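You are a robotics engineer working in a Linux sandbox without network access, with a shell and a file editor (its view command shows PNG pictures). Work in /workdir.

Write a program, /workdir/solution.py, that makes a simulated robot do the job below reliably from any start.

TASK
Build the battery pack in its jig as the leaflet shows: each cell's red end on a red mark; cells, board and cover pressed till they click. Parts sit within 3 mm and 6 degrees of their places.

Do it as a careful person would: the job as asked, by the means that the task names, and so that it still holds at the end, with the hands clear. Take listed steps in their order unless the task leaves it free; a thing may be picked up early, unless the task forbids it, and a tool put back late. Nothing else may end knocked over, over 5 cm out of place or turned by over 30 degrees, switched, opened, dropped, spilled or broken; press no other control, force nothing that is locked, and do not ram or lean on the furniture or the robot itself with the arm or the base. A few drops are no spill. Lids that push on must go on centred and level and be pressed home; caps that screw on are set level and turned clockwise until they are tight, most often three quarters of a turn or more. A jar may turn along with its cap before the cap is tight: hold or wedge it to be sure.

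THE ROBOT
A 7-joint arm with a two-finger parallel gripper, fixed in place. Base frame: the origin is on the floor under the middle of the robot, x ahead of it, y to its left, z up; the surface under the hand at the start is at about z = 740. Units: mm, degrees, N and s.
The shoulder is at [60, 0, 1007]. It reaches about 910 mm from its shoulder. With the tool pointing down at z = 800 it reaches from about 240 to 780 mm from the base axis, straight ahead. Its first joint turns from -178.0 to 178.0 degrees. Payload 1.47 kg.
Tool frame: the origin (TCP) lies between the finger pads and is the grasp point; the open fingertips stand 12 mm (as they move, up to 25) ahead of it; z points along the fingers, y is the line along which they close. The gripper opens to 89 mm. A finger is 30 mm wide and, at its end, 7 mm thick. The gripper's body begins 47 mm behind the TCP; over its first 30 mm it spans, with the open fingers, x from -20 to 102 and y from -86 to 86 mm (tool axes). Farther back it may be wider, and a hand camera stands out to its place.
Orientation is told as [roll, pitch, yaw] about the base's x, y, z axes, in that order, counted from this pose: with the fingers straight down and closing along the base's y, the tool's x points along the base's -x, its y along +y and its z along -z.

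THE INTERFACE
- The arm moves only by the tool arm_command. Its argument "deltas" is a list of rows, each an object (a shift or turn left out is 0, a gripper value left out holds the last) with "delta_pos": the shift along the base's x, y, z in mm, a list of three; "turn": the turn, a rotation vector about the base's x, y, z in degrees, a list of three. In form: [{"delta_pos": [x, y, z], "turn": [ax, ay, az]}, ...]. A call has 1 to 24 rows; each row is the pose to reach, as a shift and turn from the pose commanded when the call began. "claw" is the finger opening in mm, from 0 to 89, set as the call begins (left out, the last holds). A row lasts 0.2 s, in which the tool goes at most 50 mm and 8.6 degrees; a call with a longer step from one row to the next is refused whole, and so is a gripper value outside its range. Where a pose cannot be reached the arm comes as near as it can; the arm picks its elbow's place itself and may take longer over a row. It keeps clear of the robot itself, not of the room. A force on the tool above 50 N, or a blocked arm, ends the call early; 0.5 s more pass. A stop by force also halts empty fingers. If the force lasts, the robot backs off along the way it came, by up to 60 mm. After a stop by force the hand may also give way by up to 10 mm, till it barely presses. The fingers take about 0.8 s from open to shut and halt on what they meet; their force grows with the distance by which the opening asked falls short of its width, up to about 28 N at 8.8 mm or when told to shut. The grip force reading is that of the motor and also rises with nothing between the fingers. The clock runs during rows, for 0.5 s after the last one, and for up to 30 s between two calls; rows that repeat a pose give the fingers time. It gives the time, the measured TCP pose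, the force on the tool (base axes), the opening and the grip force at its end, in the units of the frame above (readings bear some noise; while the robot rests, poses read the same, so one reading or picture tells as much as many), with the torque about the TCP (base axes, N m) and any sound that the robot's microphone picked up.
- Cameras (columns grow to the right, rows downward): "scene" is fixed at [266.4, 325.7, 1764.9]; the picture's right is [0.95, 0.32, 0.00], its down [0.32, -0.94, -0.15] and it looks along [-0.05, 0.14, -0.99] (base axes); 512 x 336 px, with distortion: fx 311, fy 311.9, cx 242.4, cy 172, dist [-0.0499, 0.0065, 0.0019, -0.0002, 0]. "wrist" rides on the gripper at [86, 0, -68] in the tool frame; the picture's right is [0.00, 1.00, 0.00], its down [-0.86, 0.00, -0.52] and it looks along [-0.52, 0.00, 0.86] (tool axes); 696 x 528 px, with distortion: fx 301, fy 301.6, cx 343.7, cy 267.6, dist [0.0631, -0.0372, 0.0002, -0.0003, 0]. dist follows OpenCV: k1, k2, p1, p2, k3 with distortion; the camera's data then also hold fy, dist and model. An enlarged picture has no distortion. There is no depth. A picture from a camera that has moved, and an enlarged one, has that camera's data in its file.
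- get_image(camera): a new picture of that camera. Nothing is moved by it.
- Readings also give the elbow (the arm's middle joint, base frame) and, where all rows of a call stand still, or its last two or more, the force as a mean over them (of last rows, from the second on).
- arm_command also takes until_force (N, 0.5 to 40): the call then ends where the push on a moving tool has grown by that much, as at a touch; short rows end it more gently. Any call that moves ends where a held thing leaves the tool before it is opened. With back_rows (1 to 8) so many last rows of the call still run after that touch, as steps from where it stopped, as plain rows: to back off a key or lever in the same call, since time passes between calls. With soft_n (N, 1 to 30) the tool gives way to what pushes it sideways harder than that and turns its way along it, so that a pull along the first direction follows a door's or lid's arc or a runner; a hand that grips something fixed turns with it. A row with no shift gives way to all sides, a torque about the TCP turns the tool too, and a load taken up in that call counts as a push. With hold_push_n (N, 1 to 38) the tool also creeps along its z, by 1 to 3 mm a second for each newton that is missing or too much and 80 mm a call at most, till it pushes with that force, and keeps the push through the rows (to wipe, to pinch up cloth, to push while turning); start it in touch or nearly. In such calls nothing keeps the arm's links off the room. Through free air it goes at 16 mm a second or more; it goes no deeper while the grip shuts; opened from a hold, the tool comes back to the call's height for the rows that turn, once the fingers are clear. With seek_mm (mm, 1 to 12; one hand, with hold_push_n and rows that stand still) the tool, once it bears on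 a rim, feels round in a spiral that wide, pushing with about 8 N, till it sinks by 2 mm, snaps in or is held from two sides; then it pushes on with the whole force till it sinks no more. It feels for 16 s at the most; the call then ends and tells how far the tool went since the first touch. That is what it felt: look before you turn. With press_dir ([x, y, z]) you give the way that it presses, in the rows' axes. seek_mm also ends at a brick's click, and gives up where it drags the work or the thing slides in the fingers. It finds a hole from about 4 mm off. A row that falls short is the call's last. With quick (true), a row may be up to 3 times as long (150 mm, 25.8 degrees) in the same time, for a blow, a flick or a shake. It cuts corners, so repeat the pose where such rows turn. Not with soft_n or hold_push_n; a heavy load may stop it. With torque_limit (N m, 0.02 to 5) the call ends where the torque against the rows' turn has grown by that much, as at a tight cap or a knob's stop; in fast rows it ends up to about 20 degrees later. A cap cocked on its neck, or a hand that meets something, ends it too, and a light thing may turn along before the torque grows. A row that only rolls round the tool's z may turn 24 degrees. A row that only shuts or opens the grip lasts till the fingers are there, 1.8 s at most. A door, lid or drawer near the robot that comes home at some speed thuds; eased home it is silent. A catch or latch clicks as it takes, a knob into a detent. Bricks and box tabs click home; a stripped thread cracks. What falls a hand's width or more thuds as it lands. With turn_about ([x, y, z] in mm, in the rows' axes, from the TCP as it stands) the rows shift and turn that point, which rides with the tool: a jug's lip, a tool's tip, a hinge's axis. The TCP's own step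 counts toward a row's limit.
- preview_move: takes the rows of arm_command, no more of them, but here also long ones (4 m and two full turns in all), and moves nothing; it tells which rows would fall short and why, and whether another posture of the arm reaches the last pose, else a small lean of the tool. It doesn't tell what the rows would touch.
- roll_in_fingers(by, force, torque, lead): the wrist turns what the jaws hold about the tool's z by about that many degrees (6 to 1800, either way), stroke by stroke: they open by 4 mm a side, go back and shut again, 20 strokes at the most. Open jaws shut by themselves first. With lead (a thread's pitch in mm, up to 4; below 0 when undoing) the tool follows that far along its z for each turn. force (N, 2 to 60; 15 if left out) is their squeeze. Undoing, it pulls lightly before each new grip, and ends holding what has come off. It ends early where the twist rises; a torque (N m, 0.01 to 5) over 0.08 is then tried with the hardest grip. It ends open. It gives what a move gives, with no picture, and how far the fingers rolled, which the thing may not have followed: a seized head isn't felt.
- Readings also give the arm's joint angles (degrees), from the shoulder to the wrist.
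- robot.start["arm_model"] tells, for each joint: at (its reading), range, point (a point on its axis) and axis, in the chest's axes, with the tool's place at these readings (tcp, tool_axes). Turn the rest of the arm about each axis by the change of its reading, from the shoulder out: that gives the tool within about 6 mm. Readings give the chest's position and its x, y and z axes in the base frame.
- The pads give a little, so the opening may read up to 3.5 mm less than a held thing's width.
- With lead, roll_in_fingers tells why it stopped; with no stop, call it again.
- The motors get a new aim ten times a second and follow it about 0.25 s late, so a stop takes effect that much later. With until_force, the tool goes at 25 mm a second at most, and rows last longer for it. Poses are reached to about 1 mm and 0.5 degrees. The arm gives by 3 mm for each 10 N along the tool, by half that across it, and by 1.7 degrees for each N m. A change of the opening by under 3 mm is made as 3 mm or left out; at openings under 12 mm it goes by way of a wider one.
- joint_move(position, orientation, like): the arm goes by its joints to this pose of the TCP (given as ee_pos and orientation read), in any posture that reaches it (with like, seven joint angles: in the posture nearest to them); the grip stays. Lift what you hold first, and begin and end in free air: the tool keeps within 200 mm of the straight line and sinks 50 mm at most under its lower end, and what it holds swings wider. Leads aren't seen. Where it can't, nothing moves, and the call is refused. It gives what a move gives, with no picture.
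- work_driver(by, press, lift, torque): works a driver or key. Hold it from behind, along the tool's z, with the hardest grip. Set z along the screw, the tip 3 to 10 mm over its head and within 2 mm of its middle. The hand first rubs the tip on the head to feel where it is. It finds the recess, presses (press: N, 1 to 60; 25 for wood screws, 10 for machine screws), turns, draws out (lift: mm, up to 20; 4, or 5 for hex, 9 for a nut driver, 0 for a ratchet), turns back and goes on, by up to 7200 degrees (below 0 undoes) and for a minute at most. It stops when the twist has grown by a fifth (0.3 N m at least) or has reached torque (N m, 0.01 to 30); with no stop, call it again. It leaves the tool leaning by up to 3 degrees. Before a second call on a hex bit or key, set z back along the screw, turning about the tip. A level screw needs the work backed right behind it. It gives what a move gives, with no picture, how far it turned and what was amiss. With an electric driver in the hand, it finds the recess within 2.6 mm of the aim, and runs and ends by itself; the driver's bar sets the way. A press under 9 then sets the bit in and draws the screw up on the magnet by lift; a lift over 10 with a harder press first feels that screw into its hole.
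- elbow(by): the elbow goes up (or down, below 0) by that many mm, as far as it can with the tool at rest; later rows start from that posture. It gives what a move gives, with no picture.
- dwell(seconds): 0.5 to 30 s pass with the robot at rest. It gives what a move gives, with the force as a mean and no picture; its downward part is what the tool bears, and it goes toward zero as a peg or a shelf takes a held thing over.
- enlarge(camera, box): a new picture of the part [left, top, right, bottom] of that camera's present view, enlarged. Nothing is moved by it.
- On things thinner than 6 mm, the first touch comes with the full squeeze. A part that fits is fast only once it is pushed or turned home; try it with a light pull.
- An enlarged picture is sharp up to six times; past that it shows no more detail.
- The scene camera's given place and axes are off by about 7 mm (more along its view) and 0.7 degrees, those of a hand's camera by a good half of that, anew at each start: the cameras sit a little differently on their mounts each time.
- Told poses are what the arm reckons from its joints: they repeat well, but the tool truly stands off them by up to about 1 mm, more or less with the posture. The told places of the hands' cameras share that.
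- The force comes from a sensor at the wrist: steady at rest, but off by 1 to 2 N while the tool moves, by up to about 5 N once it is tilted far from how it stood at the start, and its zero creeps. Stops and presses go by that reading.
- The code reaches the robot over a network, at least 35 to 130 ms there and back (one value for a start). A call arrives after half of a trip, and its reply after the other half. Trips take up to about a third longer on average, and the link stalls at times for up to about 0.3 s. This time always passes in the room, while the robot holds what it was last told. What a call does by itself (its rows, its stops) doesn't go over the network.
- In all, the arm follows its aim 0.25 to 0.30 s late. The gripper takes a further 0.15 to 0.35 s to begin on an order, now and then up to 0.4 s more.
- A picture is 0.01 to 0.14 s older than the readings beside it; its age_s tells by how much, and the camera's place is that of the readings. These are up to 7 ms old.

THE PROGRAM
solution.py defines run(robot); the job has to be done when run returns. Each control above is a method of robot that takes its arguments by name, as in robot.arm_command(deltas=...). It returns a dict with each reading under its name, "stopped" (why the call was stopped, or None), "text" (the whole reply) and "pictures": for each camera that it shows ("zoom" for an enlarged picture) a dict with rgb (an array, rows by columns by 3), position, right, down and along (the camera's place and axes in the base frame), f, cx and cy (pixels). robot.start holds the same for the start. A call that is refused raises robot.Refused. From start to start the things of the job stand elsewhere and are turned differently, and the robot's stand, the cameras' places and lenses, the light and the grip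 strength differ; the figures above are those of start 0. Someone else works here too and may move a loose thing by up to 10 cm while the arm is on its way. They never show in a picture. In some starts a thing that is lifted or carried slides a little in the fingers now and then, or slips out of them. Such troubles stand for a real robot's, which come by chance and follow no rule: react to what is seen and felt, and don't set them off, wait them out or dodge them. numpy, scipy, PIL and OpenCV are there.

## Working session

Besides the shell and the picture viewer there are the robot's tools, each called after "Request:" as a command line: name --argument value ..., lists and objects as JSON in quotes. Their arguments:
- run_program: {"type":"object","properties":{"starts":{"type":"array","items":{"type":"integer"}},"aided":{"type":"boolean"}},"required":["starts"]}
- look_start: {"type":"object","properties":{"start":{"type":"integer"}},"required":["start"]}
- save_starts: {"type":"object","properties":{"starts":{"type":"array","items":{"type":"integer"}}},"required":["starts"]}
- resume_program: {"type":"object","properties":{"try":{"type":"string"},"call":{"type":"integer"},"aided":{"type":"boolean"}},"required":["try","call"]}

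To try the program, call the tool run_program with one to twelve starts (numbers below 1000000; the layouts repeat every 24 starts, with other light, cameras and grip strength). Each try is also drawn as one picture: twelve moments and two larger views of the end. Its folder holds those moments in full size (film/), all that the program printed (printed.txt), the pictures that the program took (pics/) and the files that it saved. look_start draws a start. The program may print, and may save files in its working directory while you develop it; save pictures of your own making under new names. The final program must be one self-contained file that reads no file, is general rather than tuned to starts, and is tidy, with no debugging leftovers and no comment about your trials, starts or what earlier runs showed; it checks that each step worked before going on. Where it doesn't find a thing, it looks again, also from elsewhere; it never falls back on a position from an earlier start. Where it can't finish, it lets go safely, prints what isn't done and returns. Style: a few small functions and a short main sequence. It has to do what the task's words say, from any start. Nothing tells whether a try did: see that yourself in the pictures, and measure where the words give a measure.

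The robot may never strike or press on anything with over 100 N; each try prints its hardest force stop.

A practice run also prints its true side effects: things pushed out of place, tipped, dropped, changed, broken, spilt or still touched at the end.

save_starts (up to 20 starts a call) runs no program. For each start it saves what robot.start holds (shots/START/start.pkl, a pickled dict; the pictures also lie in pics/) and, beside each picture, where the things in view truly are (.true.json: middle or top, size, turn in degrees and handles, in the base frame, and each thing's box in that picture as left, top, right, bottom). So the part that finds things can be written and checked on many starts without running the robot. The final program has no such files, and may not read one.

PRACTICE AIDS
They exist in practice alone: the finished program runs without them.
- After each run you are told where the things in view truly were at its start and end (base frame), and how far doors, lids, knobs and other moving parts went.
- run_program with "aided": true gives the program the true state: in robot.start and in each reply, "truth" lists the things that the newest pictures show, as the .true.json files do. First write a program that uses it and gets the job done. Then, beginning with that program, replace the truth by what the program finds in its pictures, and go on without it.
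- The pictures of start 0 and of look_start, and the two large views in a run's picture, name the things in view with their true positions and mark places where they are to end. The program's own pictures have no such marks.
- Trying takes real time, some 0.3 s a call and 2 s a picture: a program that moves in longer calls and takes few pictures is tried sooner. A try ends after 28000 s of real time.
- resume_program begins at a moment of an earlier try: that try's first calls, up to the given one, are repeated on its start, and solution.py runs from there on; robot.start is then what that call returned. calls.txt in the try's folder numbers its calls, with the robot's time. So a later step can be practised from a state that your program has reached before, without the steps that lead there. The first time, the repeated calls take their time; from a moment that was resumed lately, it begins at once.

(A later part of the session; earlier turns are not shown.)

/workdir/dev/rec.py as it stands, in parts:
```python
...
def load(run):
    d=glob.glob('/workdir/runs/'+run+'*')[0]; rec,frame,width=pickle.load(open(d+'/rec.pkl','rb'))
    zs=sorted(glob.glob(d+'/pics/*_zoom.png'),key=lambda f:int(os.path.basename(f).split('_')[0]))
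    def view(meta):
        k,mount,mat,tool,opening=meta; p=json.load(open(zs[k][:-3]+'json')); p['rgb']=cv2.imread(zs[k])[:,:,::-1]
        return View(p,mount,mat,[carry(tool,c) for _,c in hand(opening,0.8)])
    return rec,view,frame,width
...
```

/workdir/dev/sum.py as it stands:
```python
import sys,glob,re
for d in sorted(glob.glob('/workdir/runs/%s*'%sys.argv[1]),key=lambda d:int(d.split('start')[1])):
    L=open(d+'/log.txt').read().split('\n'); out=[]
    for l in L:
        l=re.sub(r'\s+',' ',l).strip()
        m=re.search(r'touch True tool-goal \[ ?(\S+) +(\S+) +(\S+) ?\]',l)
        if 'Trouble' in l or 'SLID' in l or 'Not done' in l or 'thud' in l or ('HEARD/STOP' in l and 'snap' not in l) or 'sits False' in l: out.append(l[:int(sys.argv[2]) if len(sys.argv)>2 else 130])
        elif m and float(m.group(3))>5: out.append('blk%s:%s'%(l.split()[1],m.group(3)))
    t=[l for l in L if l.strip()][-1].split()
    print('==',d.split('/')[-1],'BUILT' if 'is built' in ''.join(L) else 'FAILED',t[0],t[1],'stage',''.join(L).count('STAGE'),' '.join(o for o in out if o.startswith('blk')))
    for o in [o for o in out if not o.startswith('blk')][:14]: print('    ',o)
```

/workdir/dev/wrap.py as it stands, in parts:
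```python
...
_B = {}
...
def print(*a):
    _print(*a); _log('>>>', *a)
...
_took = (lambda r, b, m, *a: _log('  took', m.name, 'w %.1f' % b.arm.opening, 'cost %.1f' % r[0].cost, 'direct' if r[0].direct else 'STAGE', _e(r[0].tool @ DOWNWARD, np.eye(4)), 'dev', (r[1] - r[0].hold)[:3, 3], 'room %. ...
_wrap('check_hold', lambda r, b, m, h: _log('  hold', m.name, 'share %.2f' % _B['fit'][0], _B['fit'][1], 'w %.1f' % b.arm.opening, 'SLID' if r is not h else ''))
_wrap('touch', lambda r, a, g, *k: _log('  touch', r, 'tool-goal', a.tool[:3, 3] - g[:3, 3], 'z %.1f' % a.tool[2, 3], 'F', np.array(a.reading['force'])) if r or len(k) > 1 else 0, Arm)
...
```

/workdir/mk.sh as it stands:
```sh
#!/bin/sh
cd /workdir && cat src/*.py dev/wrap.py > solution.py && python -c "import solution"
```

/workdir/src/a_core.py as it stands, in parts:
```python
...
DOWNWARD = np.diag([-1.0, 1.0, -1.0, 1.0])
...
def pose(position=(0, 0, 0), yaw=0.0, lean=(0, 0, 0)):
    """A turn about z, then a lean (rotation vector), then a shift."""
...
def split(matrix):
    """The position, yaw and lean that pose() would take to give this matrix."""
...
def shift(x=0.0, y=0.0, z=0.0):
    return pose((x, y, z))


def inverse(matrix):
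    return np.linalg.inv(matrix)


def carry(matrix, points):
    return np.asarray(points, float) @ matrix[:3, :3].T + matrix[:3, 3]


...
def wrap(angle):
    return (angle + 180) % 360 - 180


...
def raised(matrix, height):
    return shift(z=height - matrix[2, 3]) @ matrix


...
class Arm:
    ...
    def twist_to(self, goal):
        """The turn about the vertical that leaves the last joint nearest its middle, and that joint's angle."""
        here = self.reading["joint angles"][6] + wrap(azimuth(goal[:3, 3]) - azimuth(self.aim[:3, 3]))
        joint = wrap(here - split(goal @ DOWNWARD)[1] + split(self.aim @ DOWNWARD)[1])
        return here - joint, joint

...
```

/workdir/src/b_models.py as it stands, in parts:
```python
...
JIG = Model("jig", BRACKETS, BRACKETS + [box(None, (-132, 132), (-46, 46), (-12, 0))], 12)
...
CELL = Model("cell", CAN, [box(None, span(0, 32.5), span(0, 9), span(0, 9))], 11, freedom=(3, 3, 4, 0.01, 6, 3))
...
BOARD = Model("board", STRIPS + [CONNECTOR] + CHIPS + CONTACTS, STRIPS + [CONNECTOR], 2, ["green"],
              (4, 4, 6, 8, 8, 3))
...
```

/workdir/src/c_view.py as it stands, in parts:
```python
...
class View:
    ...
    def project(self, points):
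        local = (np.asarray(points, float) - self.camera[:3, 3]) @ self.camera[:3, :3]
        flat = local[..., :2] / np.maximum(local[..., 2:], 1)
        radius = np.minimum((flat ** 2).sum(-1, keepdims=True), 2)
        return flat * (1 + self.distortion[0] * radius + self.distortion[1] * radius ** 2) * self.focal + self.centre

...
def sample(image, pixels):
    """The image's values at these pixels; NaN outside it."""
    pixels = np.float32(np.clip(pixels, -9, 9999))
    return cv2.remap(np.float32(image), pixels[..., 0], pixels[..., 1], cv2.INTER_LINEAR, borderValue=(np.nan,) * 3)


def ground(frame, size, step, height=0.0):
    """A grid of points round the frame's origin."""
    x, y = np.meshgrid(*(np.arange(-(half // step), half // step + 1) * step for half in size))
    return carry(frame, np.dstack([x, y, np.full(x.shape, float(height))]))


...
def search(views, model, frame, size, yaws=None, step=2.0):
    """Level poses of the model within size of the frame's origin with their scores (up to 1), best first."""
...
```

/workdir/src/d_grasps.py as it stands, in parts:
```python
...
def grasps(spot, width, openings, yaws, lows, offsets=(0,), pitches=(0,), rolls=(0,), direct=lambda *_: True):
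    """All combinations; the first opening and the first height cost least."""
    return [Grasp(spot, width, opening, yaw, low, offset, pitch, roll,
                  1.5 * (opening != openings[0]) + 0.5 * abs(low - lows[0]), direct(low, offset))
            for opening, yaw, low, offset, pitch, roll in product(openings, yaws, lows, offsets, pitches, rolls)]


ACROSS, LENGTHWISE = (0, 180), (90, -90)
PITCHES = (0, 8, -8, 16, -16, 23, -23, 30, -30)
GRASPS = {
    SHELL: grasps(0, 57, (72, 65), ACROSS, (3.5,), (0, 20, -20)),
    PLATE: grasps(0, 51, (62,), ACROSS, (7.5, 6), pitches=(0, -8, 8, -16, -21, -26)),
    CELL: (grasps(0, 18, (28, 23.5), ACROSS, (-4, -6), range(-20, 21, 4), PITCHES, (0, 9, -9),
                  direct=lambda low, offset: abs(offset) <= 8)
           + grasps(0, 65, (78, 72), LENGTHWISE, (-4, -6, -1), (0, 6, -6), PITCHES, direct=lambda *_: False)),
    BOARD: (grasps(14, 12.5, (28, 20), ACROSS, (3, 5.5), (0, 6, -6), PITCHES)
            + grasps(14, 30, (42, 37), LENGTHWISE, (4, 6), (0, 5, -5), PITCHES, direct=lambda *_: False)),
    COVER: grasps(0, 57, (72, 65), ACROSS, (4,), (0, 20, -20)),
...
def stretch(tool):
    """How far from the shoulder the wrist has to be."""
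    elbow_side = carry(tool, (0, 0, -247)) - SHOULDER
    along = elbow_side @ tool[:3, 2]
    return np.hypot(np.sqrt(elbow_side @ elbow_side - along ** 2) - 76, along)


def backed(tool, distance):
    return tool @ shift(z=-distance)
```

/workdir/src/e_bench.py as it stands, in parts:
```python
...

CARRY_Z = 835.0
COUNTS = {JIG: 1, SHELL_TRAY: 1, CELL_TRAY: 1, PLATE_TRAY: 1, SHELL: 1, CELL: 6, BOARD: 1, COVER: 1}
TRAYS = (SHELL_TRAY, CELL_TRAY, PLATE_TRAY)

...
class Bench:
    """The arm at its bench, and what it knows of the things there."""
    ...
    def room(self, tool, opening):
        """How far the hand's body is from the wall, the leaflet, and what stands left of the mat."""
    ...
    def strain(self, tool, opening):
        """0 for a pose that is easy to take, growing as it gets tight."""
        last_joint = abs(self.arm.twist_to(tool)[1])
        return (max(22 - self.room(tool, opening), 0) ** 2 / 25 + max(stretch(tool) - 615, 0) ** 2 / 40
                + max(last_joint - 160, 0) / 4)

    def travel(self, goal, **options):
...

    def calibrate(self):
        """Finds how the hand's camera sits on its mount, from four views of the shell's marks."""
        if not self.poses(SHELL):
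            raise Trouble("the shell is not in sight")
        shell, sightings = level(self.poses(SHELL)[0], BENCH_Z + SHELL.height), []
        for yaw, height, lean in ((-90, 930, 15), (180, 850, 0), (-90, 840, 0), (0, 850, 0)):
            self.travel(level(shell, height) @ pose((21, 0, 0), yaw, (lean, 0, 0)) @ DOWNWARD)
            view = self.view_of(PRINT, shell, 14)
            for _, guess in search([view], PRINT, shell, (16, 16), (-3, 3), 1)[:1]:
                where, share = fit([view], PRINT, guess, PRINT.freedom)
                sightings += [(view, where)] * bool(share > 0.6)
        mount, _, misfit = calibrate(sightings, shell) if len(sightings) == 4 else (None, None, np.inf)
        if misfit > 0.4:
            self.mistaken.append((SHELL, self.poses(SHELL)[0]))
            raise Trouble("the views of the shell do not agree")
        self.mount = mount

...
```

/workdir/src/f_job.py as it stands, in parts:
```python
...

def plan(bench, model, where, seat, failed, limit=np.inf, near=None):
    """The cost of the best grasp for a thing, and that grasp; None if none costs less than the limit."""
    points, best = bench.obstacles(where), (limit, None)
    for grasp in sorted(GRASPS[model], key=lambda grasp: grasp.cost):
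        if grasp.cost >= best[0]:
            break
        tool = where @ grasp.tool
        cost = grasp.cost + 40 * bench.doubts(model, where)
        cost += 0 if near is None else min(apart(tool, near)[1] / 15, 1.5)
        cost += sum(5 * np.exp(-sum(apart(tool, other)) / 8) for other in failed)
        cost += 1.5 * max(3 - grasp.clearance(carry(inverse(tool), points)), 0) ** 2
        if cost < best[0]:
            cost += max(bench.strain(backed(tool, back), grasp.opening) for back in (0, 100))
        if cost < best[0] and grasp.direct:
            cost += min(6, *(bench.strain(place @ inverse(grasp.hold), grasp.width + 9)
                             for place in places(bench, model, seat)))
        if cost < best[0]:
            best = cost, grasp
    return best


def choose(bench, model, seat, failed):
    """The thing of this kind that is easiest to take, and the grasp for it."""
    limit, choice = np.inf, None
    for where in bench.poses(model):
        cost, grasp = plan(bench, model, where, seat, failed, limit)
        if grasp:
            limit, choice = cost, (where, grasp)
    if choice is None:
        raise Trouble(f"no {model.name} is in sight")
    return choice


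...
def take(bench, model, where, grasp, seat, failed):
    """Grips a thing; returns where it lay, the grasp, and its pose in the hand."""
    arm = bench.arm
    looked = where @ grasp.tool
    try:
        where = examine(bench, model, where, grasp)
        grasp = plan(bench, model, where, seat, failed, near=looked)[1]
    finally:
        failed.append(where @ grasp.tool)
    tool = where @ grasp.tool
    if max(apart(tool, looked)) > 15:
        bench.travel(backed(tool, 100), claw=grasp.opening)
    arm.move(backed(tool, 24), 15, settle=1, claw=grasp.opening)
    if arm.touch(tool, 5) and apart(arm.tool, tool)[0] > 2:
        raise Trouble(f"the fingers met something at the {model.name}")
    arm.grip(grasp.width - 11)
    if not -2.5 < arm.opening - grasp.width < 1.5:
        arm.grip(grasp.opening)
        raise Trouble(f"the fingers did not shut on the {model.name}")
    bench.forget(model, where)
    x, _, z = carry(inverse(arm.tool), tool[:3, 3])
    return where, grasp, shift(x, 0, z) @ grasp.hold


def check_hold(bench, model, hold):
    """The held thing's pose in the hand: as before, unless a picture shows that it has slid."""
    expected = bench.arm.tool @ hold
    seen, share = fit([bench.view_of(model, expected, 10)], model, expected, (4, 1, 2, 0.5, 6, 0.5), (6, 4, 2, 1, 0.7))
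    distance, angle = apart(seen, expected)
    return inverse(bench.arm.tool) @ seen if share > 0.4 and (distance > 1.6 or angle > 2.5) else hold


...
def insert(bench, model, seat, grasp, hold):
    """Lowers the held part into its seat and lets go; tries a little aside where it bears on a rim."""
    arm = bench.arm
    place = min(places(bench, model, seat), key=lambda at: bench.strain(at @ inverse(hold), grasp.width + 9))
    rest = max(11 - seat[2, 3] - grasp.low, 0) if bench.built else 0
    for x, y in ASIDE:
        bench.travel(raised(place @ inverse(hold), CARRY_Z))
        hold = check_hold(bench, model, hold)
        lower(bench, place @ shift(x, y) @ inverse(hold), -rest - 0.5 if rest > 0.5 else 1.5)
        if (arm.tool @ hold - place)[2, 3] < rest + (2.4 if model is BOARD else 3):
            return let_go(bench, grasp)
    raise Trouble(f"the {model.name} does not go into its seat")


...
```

View /workdir/pics/a.png

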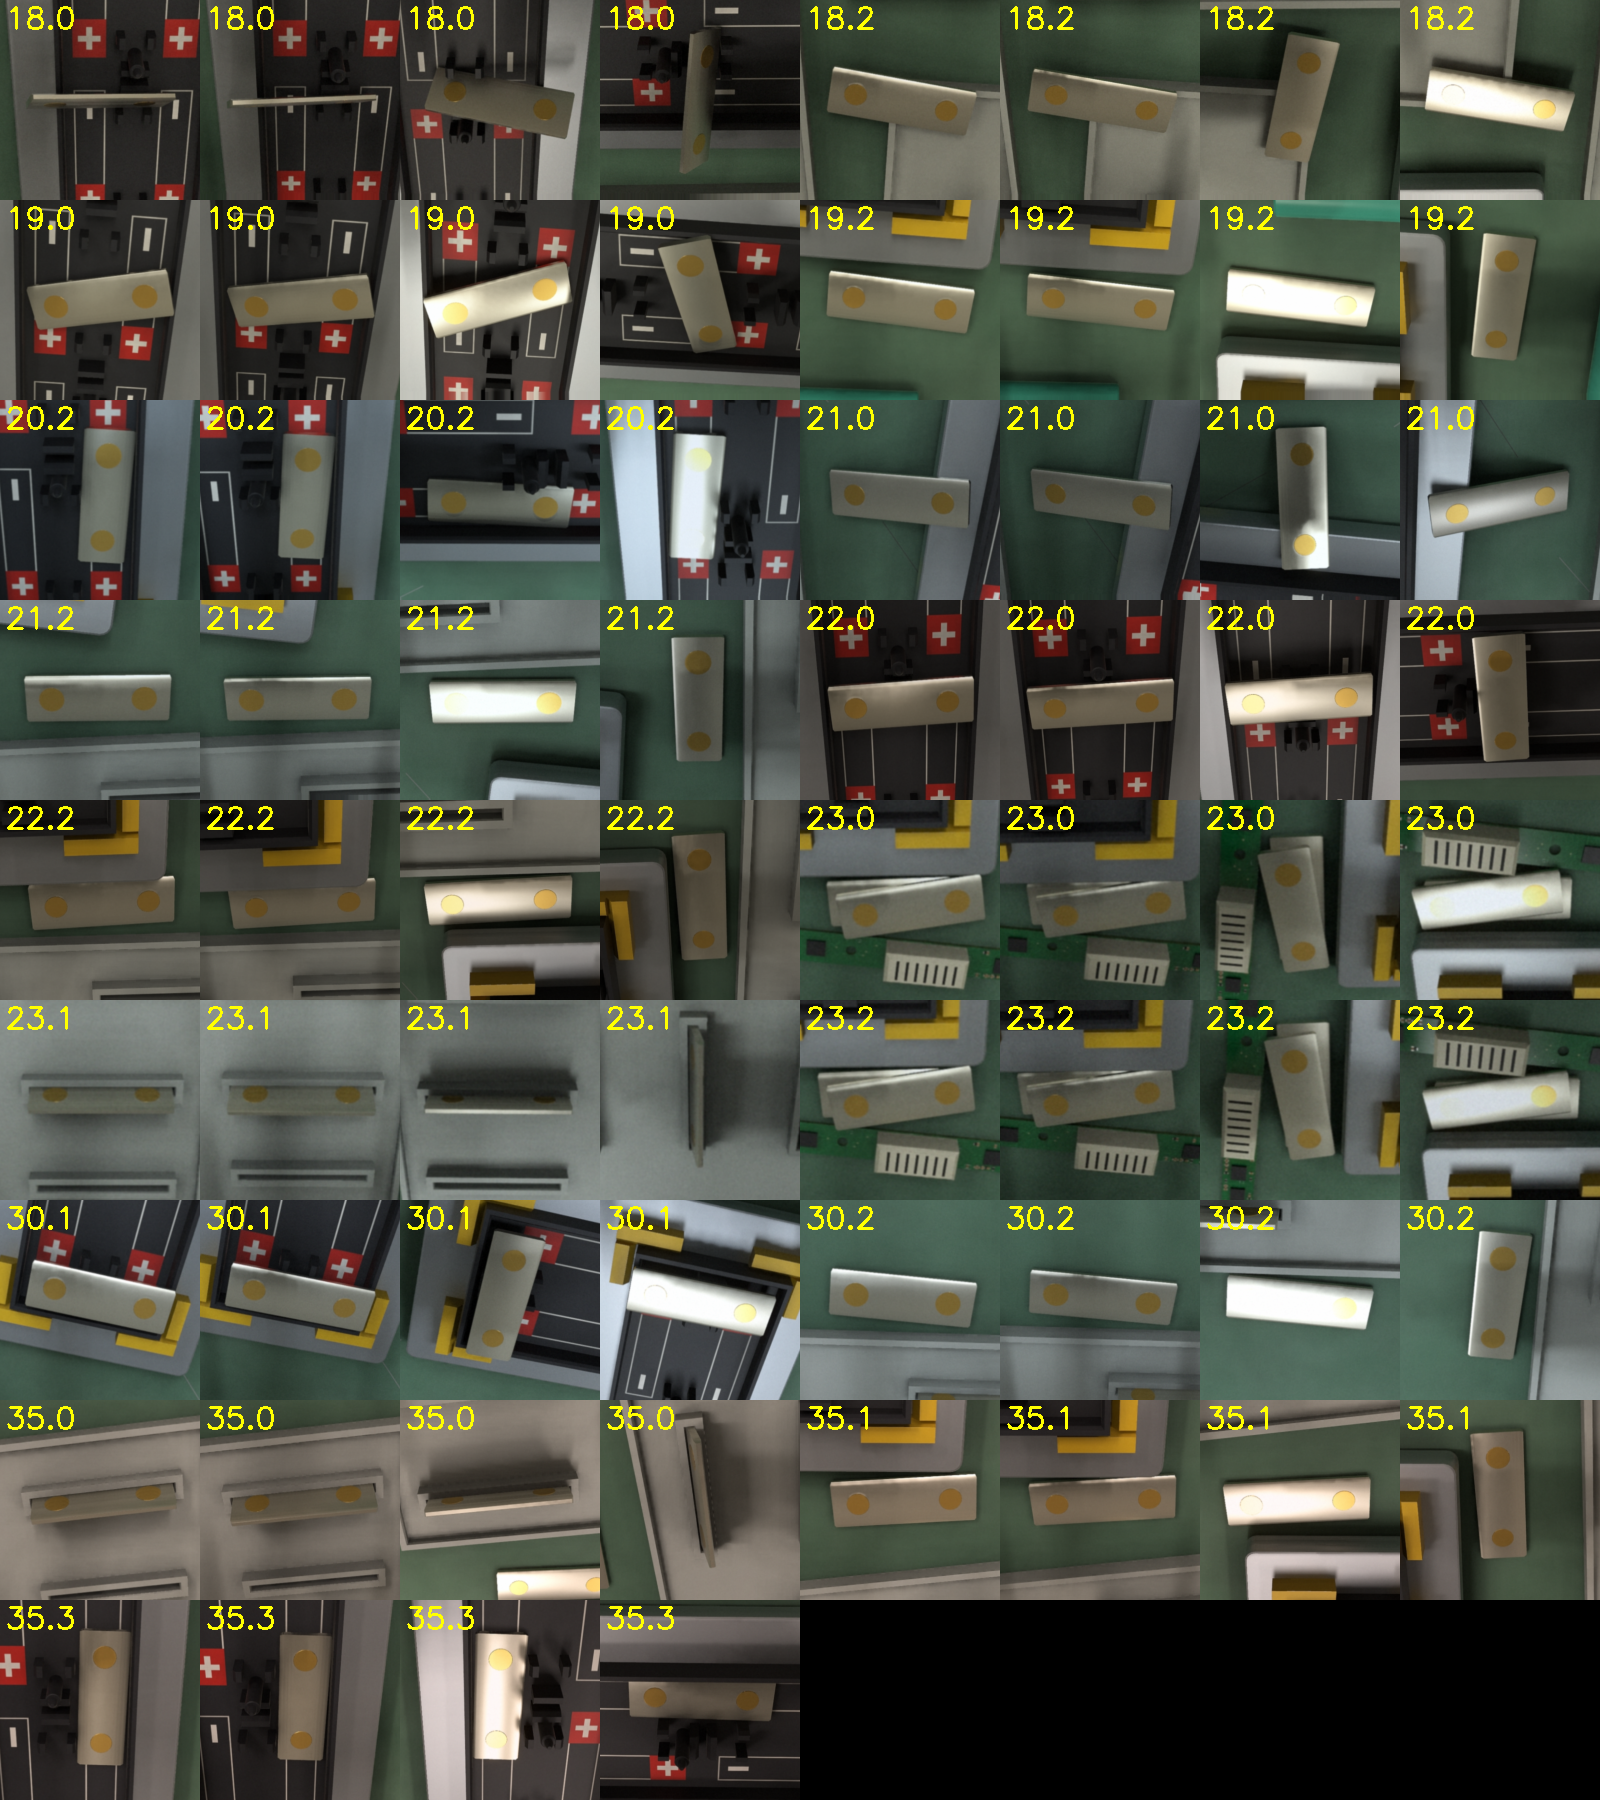

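```bash
cd /workdir; cat > dev/holds.py <<'E'
import sys,glob,re,numpy as np
name=sys.argv[1]; rows=[]
for pre in sys.argv[2:]:
  for d in sorted(glob.glob('/workdir/runs/%s*'%pre)):
    L=open(d+'/log.txt').read().split('\n'); s=[]
    for i,l in enumerate(L):
        if 'took '+name in l and 'direct' in l:
            seq=[]
            for m in L[i+1:]:
                if ' hold ' in m:
                    v=np.array(re.search(r'\[(.*?)\]',m).group(1).split(),float); cur='%.1f,%.1f,%.1f%s'%(v[0],v[1],v[2],'S' if 'SLID' in m else '')
                elif 'touch' in m:
                    z=float(re.search(r'\[(.*?)\]',m).group(1).split()[2]); seq.append(cur+('X' if z>4.5 else '')); 
                    if z<=4.5: break
                else: break
            s.append('>'.join(seq[:4])+('…%d'%len(seq) if len(seq)>4 else ''))
    print(d.split('start')[1],' | '.join(s))
E
python dev/holds.py cell 023; python dev/holds.py board 023 022|tr '\n' ';'; echo; python dev/holds.py "contact" 023
```

```text
10 1.1,-0.2,0.2X>1.5,0.0,0.4X>1.7,-0.1,0.6S | 0.5,-0.1,0.4 | 1.2,-0.5,0.5 | 0.3,-0.0,-0.2 | 1.0,-0.4,-0.0X>2.0,0.4,-0.2S | 0.9,-0.1,0.4X>0.9,-0.3,0.2
11 -0.0,-0.2,0.4 | -0.4,-0.3,0.4 | -0.4,-0.2,0.7 | -0.4,-0.2,0.5 | -0.4,-0.4,1.0 | -1.2,-0.7,0.1
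12 1.3,0.4,0.5 | 1.3,0.5,0.7X>1.3,0.6,0.5X>1.2,0.3,0.4X>1.4,0.4,0.7S | -0.3,0.3,0.5 | -0.5,0.3,0.5 | 1.0,0.2,-0.5X>1.2,0.0,-0.5 | -0.5,0.2,-0.2
13 
14 0.7,-0.7,0.6 | 1.6,-1.2,-0.1S | -0.7,-1.1,0.4 | 0.6,-0.9,0.5 | -0.9,-0.9,0.3 | -0.5,-0.9,0.4
15 1.1,-0.4,0.7X>1.0,-0.5,0.8 | -0.7,-0.3,0.5 | 1.6,-0.7,0.2S |  | -0.5,-0.1,0.4 | 0.7,-0.6,0.5 | 0.2,-0.6,0.1
16 0.1,-0.9,0.4 | -0.8,-1.1,-1.4S | 0.8,-0.9,0.1 |  | 0.1,-1.0,0.3 | 0.6,-0.6,0.4 |  | -0.9,-1.1,0.3
17 1.8,0.4,0.4S | -0.4,0.3,0.7 | 1.6,-0.1,0.2X>1.4,-0.5,0.5S | 0.1,0.1,0.7 | 1.4,0.8,0.6S | 0.7,0.5,0.9
6 -0.9,0.5,-0.8 | 0.2,0.5,0.4 | 0.5,0.6,0.4 | 0.2,0.6,0.7 | 0.7,0.7,0.7 | 0.9,0.3,-0.6
7 2.1,0.3,0.6S | 1.2,0.4,0.3X>1.5,0.4,0.3 | 0.6,0.4,0.5 | 1.4,0.4,0.4X>1.7,0.1,-0.7S | -0.2,0.4,0.6 | 0.8,-0.0,0.6
8 -0.0,0.6,0.3 | 0.3,0.5,-0.1 | -0.2,0.4,0.3 | 0.3,0.6,-0.1 | -1.5,0.7,-0.6S | -0.0,0.2,-1.1
9 -1.3,0.3,-1.5S | -2.7,0.7,-2.1SX>0.6,0.0,-0.6X>0.8,-0.1,-0.6X>0.7,0.1,-0.8X…11 | -0.7,0.6,0.6 | -0.1,0.6,0.4 | 0.5,0.8,0.5 | -1.1,0.8,0.8 | 0.4,0.8,0.7
10 0.5,0.3,-0.3;11 -0.6,-0.3,0.0;12 0.9,0.2,-0.5;13 ;14 -1.7,-0.9,0.7SX>0.2,-0.4,0.1X>0.5,-0.1,-0.0X>0.4,0.1,0.1X…8 | -0.2,-0.6,0.4;15 1.6,-1.1,-0.4S;16 0.4,-0.9,-0.5;17 ;6 0.2,0.3,0.2;7 -1.1,0.2,0.1X>-1.2,0.3,-0.2X>1.9,0.0,0.0S;8 0.5,0.6,0.0;9 0.1,0.7,-0.1;0 -1.0,-0.7,0.2;1 -1.0,0.1,-0.4;2 -1.1,-0.7,-0.8;3 ;4  | -0.4,-0.2,0.4;5 0.7,0.6,-1.1;
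10 -1.9,0.1,0.2S | -0.2,-0.2,0.2 | -0.2,-0.2,0.0 | -0.3,0.1,-0.2
11 -0.6,-0.2,0.3 | 0.0,-0.6,0.4 | -0.6,-0.3,0.4 | -0.2,-0.1,-0.1
12 -0.3,0.4,0.2 | -0.8,0.3,0.5 | -0.7,0.4,0.3 | -0.5,0.6,0.5
13  | -1.8,0.7,-1.0SX>-0.3,-0.2,-0.2 | -1.7,0.9,-0.8SX>0.3,0.0,-1.1X>0.2,0.1,-1.3X>0.2,-0.1,-1.0 | -0.1,0.6,0.6X>0.1,1.0,0.2
14 -0.6,-0.9,-0.1 | 0.0,-0.7,0.3 | -0.5,-1.1,0.3 | -0.5,-0.8,-0.2
15 -0.3,-0.4,0.6 | -0.5,-0.3,0.3 | -0.3,-0.5,0.1 | -0.2,-0.5,0.1
16 0.0,-0.9,-0.0 | 0.4,-1.1,0.1 | 0.6,-1.0,-0.0 | 0.1,-0.9,-0.3
17 -0.5,0.1,0.8 | -0.6,0.3,0.2 | -1.0,0.3,0.5 | -0.4,0.3,0.7
6 0.0,-0.5,0.3 | -0.1,0.7,-0.1 | -0.0,0.6,-0.3 | 0.3,0.6,0.1
7 -2.2,-0.3,0.2S | -0.2,0.4,0.3 | -0.0,0.3,0.2 | -0.3,0.1,0.5
8 -0.0,0.7,-0.1X>-0.5,0.7,-0.1X>-0.7,0.5,-0.3X>-0.7,0.7,0.0 | -0.6,0.8,-0.4X>-0.6,0.4,-0.2X>-0.5,0.6,-0.3X>-0.6,0.6,-0.2 | -0.1,0.3,-0.5 | -0.3,0.5,-0.3
9 0.3,0.8,-0.4 | 0.2,0.6,-0.2 | -0.2,0.3,-0.0 | -0.5,0.7,0.0X>-0.5,0.7,-0.1
```

```bash
cd /workdir; grep -n "#28[0-9]\|#29[0-5]" runs/023_start17/log.txt | cut -c1-150; cat > dev/t17.py <<'E'
from rec import *
rec,view,frame,width=load('023_start17')
r=[r for r in rec if r['n']==289]; r=max(r,key=lambda r:r['result'][1]); w=r['result'][0]
class A: pass
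for v in r['views']: print('look',v[3][:3,3],split(v[3]@DOWNWARD)[1:],stretch(v[3]))
for g in GRASPS[BOARD]:
    t=w@g.tool
    if g.direct and g.opening==28 and g.low==3 and abs(g.hold[0,3])<30 and g.cost<4.6: print('%.1f'%g.cost,np.round(t[:3,3]),np.round(split(t@DOWNWARD)[1]),np.round(split(t@DOWNWARD)[2]),[round(stretch(backed(t,b))) for b in (0,24,45,100)]) if abs(g.cost/1.2-round(g.cost/1.2))<.01 else 0
E
cd dev; python t17.py; sed -n 1,3p ../runs/023_start17/calls.txt; grep -n "^29[0-9] \|^30[0-9] " ../runs/023_start17/calls.txt | tr '\n' ' '
```

```text
87:  457 #283 sits True cell share 0.65 [ 0.3  0.9  0.1 -0.  -0.2 -0.1]
88:  461 #285   inspect play [0.28, -0.38, 0.07] share 0.00
89:  467 #289   locate board share 0.72 [-37.6 348.6   0.4   0.7   6.6  84.5] moved [ 1.7 -1.2  1.1  7.6 -0.2  0.2]
90:  471 #292 >>> Trouble: a pose is out of reach
91:  474 #295 >>> Trouble: a pose is out of reach
look [386.1 612.3 860.1] (np.float64(-4.982915672231007), array([ -2.95, -30.76,   0.  ])) 582.8618217760128
look [419.2 664.4 813.4] (np.float64(-5.055277050020117), array([ -2.9 , -30.76,   0.  ])) 639.9482317024596
0.0 [457. 662. 769.] 85.0 [ 1.  7. -0.] [709, 711, 714, 723]
1.2 [458. 664. 770.] 85.0 [-7.  7.  0.] [742, 748, 753, 769]
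1.2 [457. 661. 770.] 85.0 [ 9.  6. -0.] [678, 677, 676, 678]
2.4 [458. 665. 772.] 86.0 [-15.   8.   0.] [776, 784, 792, 814]
2.4 [457. 659. 772.] 84.0 [17.  5. -0.] [648, 644, 640, 635]
0.0 [457. 662. 769.] -95.0 [ 1.  7. -0.] [709, 711, 714, 723]
1.2 [457. 661. 770.] -95.0 [ 9.  6. -0.] [678, 677, 676, 678]
1.2 [458. 664. 770.] -95.0 [-7.  7.  0.] [742, 748, 753, 769]
2.4 [457. 659. 772.] -96.0 [17.  5. -0.] [648, 644, 640, 635]
2.4 [458. 665. 772.] -94.0 [-15.   8.   0.] [776, 784, 792, 814]
1 0.1 s get_image
2 1.6 s arm_command
3 4.2 s joint_move
290:290 469.4 s arm_command 291:291 470.2 s arm_command 292:292 471.1 s arm_command 293:293 472.5 s arm_command 294:294 473.4 s arm_command 295:295 474.3 s arm_command 296:296 477.9 s arm_command 297:297 478.0 s enlarge 298:298 479.6 s arm_command 299:299 479.8 s enlarge 300:300 484.9 s arm_command 301:301 485.1 s enlarge 302:302 488.7 s arm_command 303:303 488.8 s enlarge 304:304 494.0 s arm_command 305:305 495.6 s arm_command 306:306 495.7 s enlarge 307:307 500.0 s arm_command 308:308 500.1 s enlarge 309:309 501.6 s arm_command 
```

```bash
cd /workdir; sed -n '/#29[0-9] .*took board/,/#353/p' runs/023_start14/log.txt | cut -c1-110 | sed 's/  */ /g' | head -24; cat > dev/t17.py <<'E'
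from rec import *
rec,view,frame,width=load('023_start17')
r=[r for r in rec if r['n']==289]; r=max(r,key=lambda r:r['result'][1]); w=r['result'][0]
b=Bench(None); b.frame,b.width=frame,width
out=[]
for g in GRASPS[BOARD]:
    t=w@g.tool
    st=[stretch(backed(t,k)) for k in (0,24,100)]; ro=[b.room(backed(t,k),g.opening) for k in (0,100)]
    c=g.cost+max(max(22-x,0)**2/25+max(y-615,0)**2/40 for x,y in zip(ro,st[::2]))
    out.append((c,g.direct,g.opening,np.round(t[:3,3]),np.round(split(t@DOWNWARD)[1]),np.round(split(t@DOWNWARD)[2]),np.round(st),np.round(ro),round(stretch(raised(t,835)))))
for o in sorted(out,key=lambda o:o[0])[:5]: print('%.1f'%o[0],*o[1:])
E
cd dev; python t17.py
```

```text
 458 #296 took board w 12.2 cost 0.9 direct [ 20. -0. 28.5 0. 0. 180. ] dev [-0.2 0. -0. ] room
 466 #300 hold board share 0.66 [-1.7 -0.9 0.7 -0. -1.6 -0.1] w 12.2 SLID
 470 #302 touch True tool-goal [ 0.2 -0.5 7.7] z 805.4 F [0.4 0.1 1. ]
 473 #305 hold board share 0.56 [ 0.2 -0.4 0.1 -0. -0.1 -0.1] w 12.2 
 477 #307 touch True tool-goal [-0. -0.4 7.3] z 805.0 F [ 0.1 -0.1 1.1]
 479 #310 hold board share 0.57 [ 0.5 -0.1 -0. -0.1 -0.2 -0.1] w 12.2 
 483 #312 touch True tool-goal [-0. 0.1 7.7] z 805.4 F [0.5 0. 0.9]
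 486 #315 hold board share 0.61 [ 0.4 0.1 0.1 -0.1 -0.4 -0.2] w 12.2 
 490 #317 touch True tool-goal [0.6 0. 4.6] z 802.3 F [0.3 0.9 2.1]
 493 #320 hold board share 0.59 [ 0.4 -0.2 0.3 -0.1 -0.4 -0.2] w 12.2 
 497 #322 touch True tool-goal [ 0.2 -0.3 7.6] z 805.3 F [0.1 0.4 1. ]
 499 #325 hold board share 0.55 [ 1.1 -0.2 0.5 -0. -0.6 -0.2] w 12.2 
 504 #327 touch True tool-goal [0.2 0.4 4.7] z 802.4 F [-0.1 0.6 2. ]
 506 #330 hold board share 0.54 [ 0.4 -0.3 0.1 -0. -0.5 -0.1] w 12.2 
 510 #332 touch True tool-goal [0.4 0. 7.4] z 805.1 F [0.3 0.1 1.2]
 513 #335 hold board share 0.65 [ 0. -0.2 -0. -0.1 -0.4 -0.1] w 12.2 
 517 #337 touch True tool-goal [ 0.5 -0.2 4.4] z 802.1 F [-0.1 0.6 2.1]
 520 #340 hold board share 0.57 [ 0.3 -0.3 0.2 -0. -0.5 -0.1] w 12.2 
 524 #342 touch True tool-goal [-0. -0.2 7.3] z 805.0 F [-0.1 0.3 1.2]
 526 #345 hold board share 0.56 [ 0.5 -0.4 0.1 -0. -0.6 -0.1] w 12.2 
 530 #347 touch True tool-goal [0.2 0.1 7.4] z 805.1 F [0.1 0.4 0.9]
 538 #351 touch True tool-goal [ 0.8 -0.1 3.1] z 773.5 F [-0.2 0.3 0.9]
 540 #353 >>> Trouble: the board does not go into its seat
54.0 False 42 [448. 663. 775.] -5.0 [ -2. -23.   0.] [656. 653. 649.] [22. 75.] 658
55.1 False 42 [448. 663. 777.] -5.0 [ -2. -23.   0.] [656. 653. 649.] [24. 75.] 658
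55.5 False 37 [448. 663. 775.] -5.0 [ -2. -23.   0.] [656. 653. 649.] [22. 75.] 658
56.6 False 37 [448. 663. 777.] -5.0 [ -2. -23.   0.] [656. 653. 649.] [24. 75.] 658
56.7 False 42 [453. 663. 774.] -5.0 [ -2. -23.   0.] [658. 655. 650.] [22. 70.] 659
```

```bash
cd /workdir/dev; cat >> t17.py <<'E'
print()
for o in sorted([o for o in out if o[6].max()<646],key=lambda o:o[0])[:6]: print('%.1f'%o[0],*o[1:])
E
python t17.py | tail -6; cat t_plan.py | cut -c1-200
```

```text
154.0 True 28 [457. 651. 773.] 83.0 [31.  3. -0.] [598. 588. 562.] [-34. -39.] 597
154.0 True 28 [457. 651. 773.] -97.0 [31.  3. -0.] [598. 588. 562.] [-34. -39.] 597
155.5 True 20 [457. 651. 773.] 83.0 [31.  3. -0.] [598. 588. 562.] [-34. -39.] 597
155.5 True 20 [457. 651. 773.] -97.0 [31.  3. -0.] [598. 588. 562.] [-34. -39.] 597
156.0 True 28 [457. 657. 773.] 83.0 [31.  3. -0.] [603. 593. 567.] [-34. -40.] 602
156.0 True 28 [457. 657. 773.] -97.0 [31.  3. -0.] [603. 593. 567.] [-34. -40.] 602
from t_sur import *
print(pose(yaw=90, lean=(0, -31, 0))[:3,:3].T)
for m,g in GRASPS.items(): print(m.name,len(g))
g=Grasp(0,51,62,0,7.5,0,20,0,0,True); print(carry(g.tool,[[15,0,fingertip(51)],[-15,0,fingertip(51)]]))
```

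```bash
cd /workdir; python - <<'E'
def sub(p,a,b):
    s=open(p).read(); assert a in s,(p,a); open(p,'w').write(s.replace(a,b))
sub('src/d_grasps.py','''    BOARD: (grasps(14, 12.5, (28, 20), ACROSS, (3, 5.5), (0, 6, -6), PITCHES)
            + grasps(14, 30, (42, 37), LENGTHWISE, (4, 6), (0, 5, -5), PITCHES, direct=lambda *_: False)),''',
'''    BOARD: (grasps(14, 12.5, (28, 20), ACROSS, (3, 5.5), (0, 6, -6), PITCHES)
            + grasps(14, 30, (42, 37), LENGTHWISE, (4, 6.5), (0, 5, -5), PITCHES, (0, 8, -8), lambda *_: False)),''')
sub('src/e_bench.py','''        """0 for a pose that is easy to take, growing as it gets tight."""
        last_joint = abs(self.arm.twist_to(tool)[1])
        return (max(22 - self.room(tool, opening), 0) ** 2 / 25 + max(stretch(tool) - 615, 0) ** 2 / 40
                + max(last_joint - 160, 0) / 4)
''','''        """0 for a pose that is easy to take, growing as it gets tight; over BARRED where it cannot be taken."""
        room, reach, last_joint = self.room(tool, opening), stretch(tool), abs(self.arm.twist_to(tool)[1])
        return (max(22 - room, 0) ** 2 / 25 + max(reach - 615, 0) ** 2 / 40 + max(last_joint - 160, 0) / 4
                + BARRED * (room < 3 or reach > 645))
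''')
sub('src/e_bench.py','CARRY_Z = 835.0\n','CARRY_Z = 835.0\nBARRED = 1000.0\n')
sub('src/f_job.py','limit=np.inf, near=None','limit=BARRED, near=None')
sub('src/f_job.py','limit, choice = np.inf, None','limit, choice = BARRED, None')
sub('src/f_job.py','f"no {model.name} is in sight"','f"no {model.name} is in sight and in reach"')
sub('src/f_job.py','''        grasp = plan(bench, model, where, seat, failed, near=looked)[1]
''','''        grasp = plan(bench, model, where, seat, failed, near=looked)[1] or grasp
''')
sub('src/f_job.py','''    return inverse(bench.arm.tool) @ seen if share > 0.4 and (distance > 1.6 or angle > 2.5) else hold
''','''    slid = distance > {CELL: 0, BOARD: 2.5}.get(model, 1.6) or angle > 3
    return inverse(bench.arm.tool) @ seen if share > 0.4 and slid else hold
''')
sub('src/f_job.py','''< rest + (2.4 if model is BOARD else 3):''','''< rest + (2.6 if model is BOARD else 3):''')
sub('dev/wrap.py',"'SLID' if r is not h else ''","'SLID' if max(abs(_B['fit'][1][[0, 2, 4]]) - [2, 2, 3]) > 0 else ''")
sub('dev/sum.py','float(m.group(3))>5:','float(m.group(3))>(8.5 if "hold" not in prev else 4.5):')
sub('dev/sum.py',"    t=[l for","        prev=l\n    t=[l for")
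sub('dev/sum.py',"out=[]","out=[]; prev=''")
sub('dev/sum.py'," or 'sits False' in l"," or ('sits False' in l and 'inspect' not in prev)")
sub('dev/sum.py',"('HEARD/STOP' in l and 'snap' not in l)","('HEARD/STOP' in l and 'snap' not in l and 'left the' not in l)")
E
cat dev/data.py | head -30 | cut -c1-200; cat dev/truths.py | head -20 | cut -c1-200; ls shots | tr '\n' ' '
```

```text
import sys,glob,pickle,os; sys.path.insert(0,'/workdir')
from mont import mont
import numpy as np, cv2
np.set_printoptions(precision=2,suppress=True,linewidth=200)
def source(files=None):
    g={}
    for f in files or sorted(glob.glob('/workdir/src/*.py')): exec(compile(open(f).read(),f,'exec'),g)
    return g
def logs(which=None):
    for s in which or range(24,48):
        f=glob.glob('/workdir/runs/01[56]_start%d/log.pkl'%s)
        if f: yield (s,)+pickle.load(open(f[0],'rb'))
def tag(im,t):
    im=np.ascontiguousarray(im[:,:,::-1]) if im.ndim==3 else im.copy(); cv2.putText(im,str(t),(5,28),0,1,(0,255,255) if im.ndim==3 else 255,2); return im
import json
def truth(i):
    d={}
    for c in ('scene','wrist'):
        for t in json.load(open(f'/workdir/shots/{i}/pics/000_{c}.true.json'))['things']:
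            if 'size' in t: d.setdefault((t['name'],tuple(t['centre'])),t)
    return [t for k,t in sorted(d.items())]
0 1 10 11 12 13 14 15 16 17 18 19 2 20 21 22 23 24 25 26 27 3 4 5 6 7 8 9 
```

```bash
cd /workdir/dev; cat > t_feas.py <<'E'
from rec import *
from truths import truth
from multiprocessing import Pool
class FA:
    def twist_to(s,t): return 0,0
def job(k):
    d=glob.glob('/workdir/runs/02[23]_start%d'%k)[0]; rec,frame,width=pickle.load(open(d+'/rec.pkl','rb'))
    b=Bench(FA()); b.frame,b.width=frame,width; b.page=[r for r in rec if r['name']=='page'][-1]['result'][0]
    b.things=[(JIG,frame@shift(-450,300,12))]; rng=np.random.default_rng(k); out=[]
    for i in range(14):
        m=(CELL,BOARD)[i%2]; h=m.size[0]; yaw=rng.uniform(-180,180); c,s=abs(np.cos(np.radians(yaw)))*h+9,abs(np.sin(np.radians(yaw)))*h+9
        x,y=-c-rng.uniform(5,90),rng.uniform(20,450); w=frame@pose((x,y,9.1 if m is CELL else 0),yaw)
        r=np.linalg.norm(w[:2,3]); pg=-carry(inverse(b.page),w[:3,3])[1]
        if r>830 or pg<s+10: continue
        cost,g=plan(b,m,w,shift(z=11),[]); out.append((cost,m.name,round(x),round(y),round(yaw),round(r),round(pg),k))
    return out
with Pool(8) as p: R=sum(p.map(job,range(18)),[])
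print(len(R),np.percentile([r[0] for r in R],[50,75,90]))
for r in sorted(R)[::-1][:16]: print('%.0f'%r[0],*r[1:])
E
time python t_feas.py; nproc
```

```text
223 [0.9  4.04 9.11]
1000 cell -37 334 129 809 69 0
26 cell -42 370 -86 821 163 2
23 cell -32 86 61 496 410 14
21 cell -33 259 64 698 139 5
21 cell -63 431 -38 828 150 16
19 cell -39 395 109 822 82 4
19 cell -31 138 -112 674 392 2
17 cell -23 236 75 686 159 5
16 cell -44 304 -45 765 114 3
13 cell -43 370 -113 794 100 8
13 board -26 324 98 792 93 3
12 cell -88 440 160 830 37 4
10 cell -110 443 -25 821 34 4
10 board -33 185 -77 640 212 5
10 board -53 177 -61 647 293 8
10 cell -46 408 62 757 59 11
2
real	0m11.625s
user	0m21.563s
sys	0m0.184s
```

```bash
cd /workdir/dev; cat > t_spine.py <<'E'
from rec import *
rec,view,frame,width=load('023_start11')
rs=[r for r in rec if r['by']=='inspect'][:1]
r=rs[0]; v=view(r['views'][0]); P=r['result'][0]; ims=[]
c=[q for q in rec if q['by']=='calibrate']
def ortho(v,P,z):
    g=ground(P,(116,32),1/7,z); im=np.nan_to_num(sample(v.rgb,v.project(g))); im=np.uint8(np.clip((im/255)**.45*300,0,255))[::-1].copy()
    for x in range(-110,111,10): cv2.line(im,(int((x+116)*7),im.shape[0]//2-3),(int((x+116)*7),im.shape[0]//2+3),(255,255,0),1); cv2.putText(im,str(x),(int((x+116)*7)-12,14),0,.4,(255,255,0))
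    for y in (-10,10): cv2.line(im,(0,int((32-y)*7)),(2000,int((32-y)*7)),(0,255,255),1)
    return im[:,:,::-1]
ims=[ortho(v,P,11),ortho(view(c[2]['views'][0]),c[2]['result'][0],11),ortho(view(c[1]['views'][0]),c[1]['result'][0],11)]
for q,w in ((r,P),(c[2],c[2]['result'][0]),(c[1],c[1]['result'][0])): print(carry(inverse(w),view(q['views'][0]).camera[:3,3]))
cv2.imwrite('/workdir/pics/a.png',np.vstack(ims))
E
python t_spine.py
```

```text
[ -0.58  87.84 182.54]
[ 23.42  86.06 164.56]
[112.3   -1.46 174.7 ]
```

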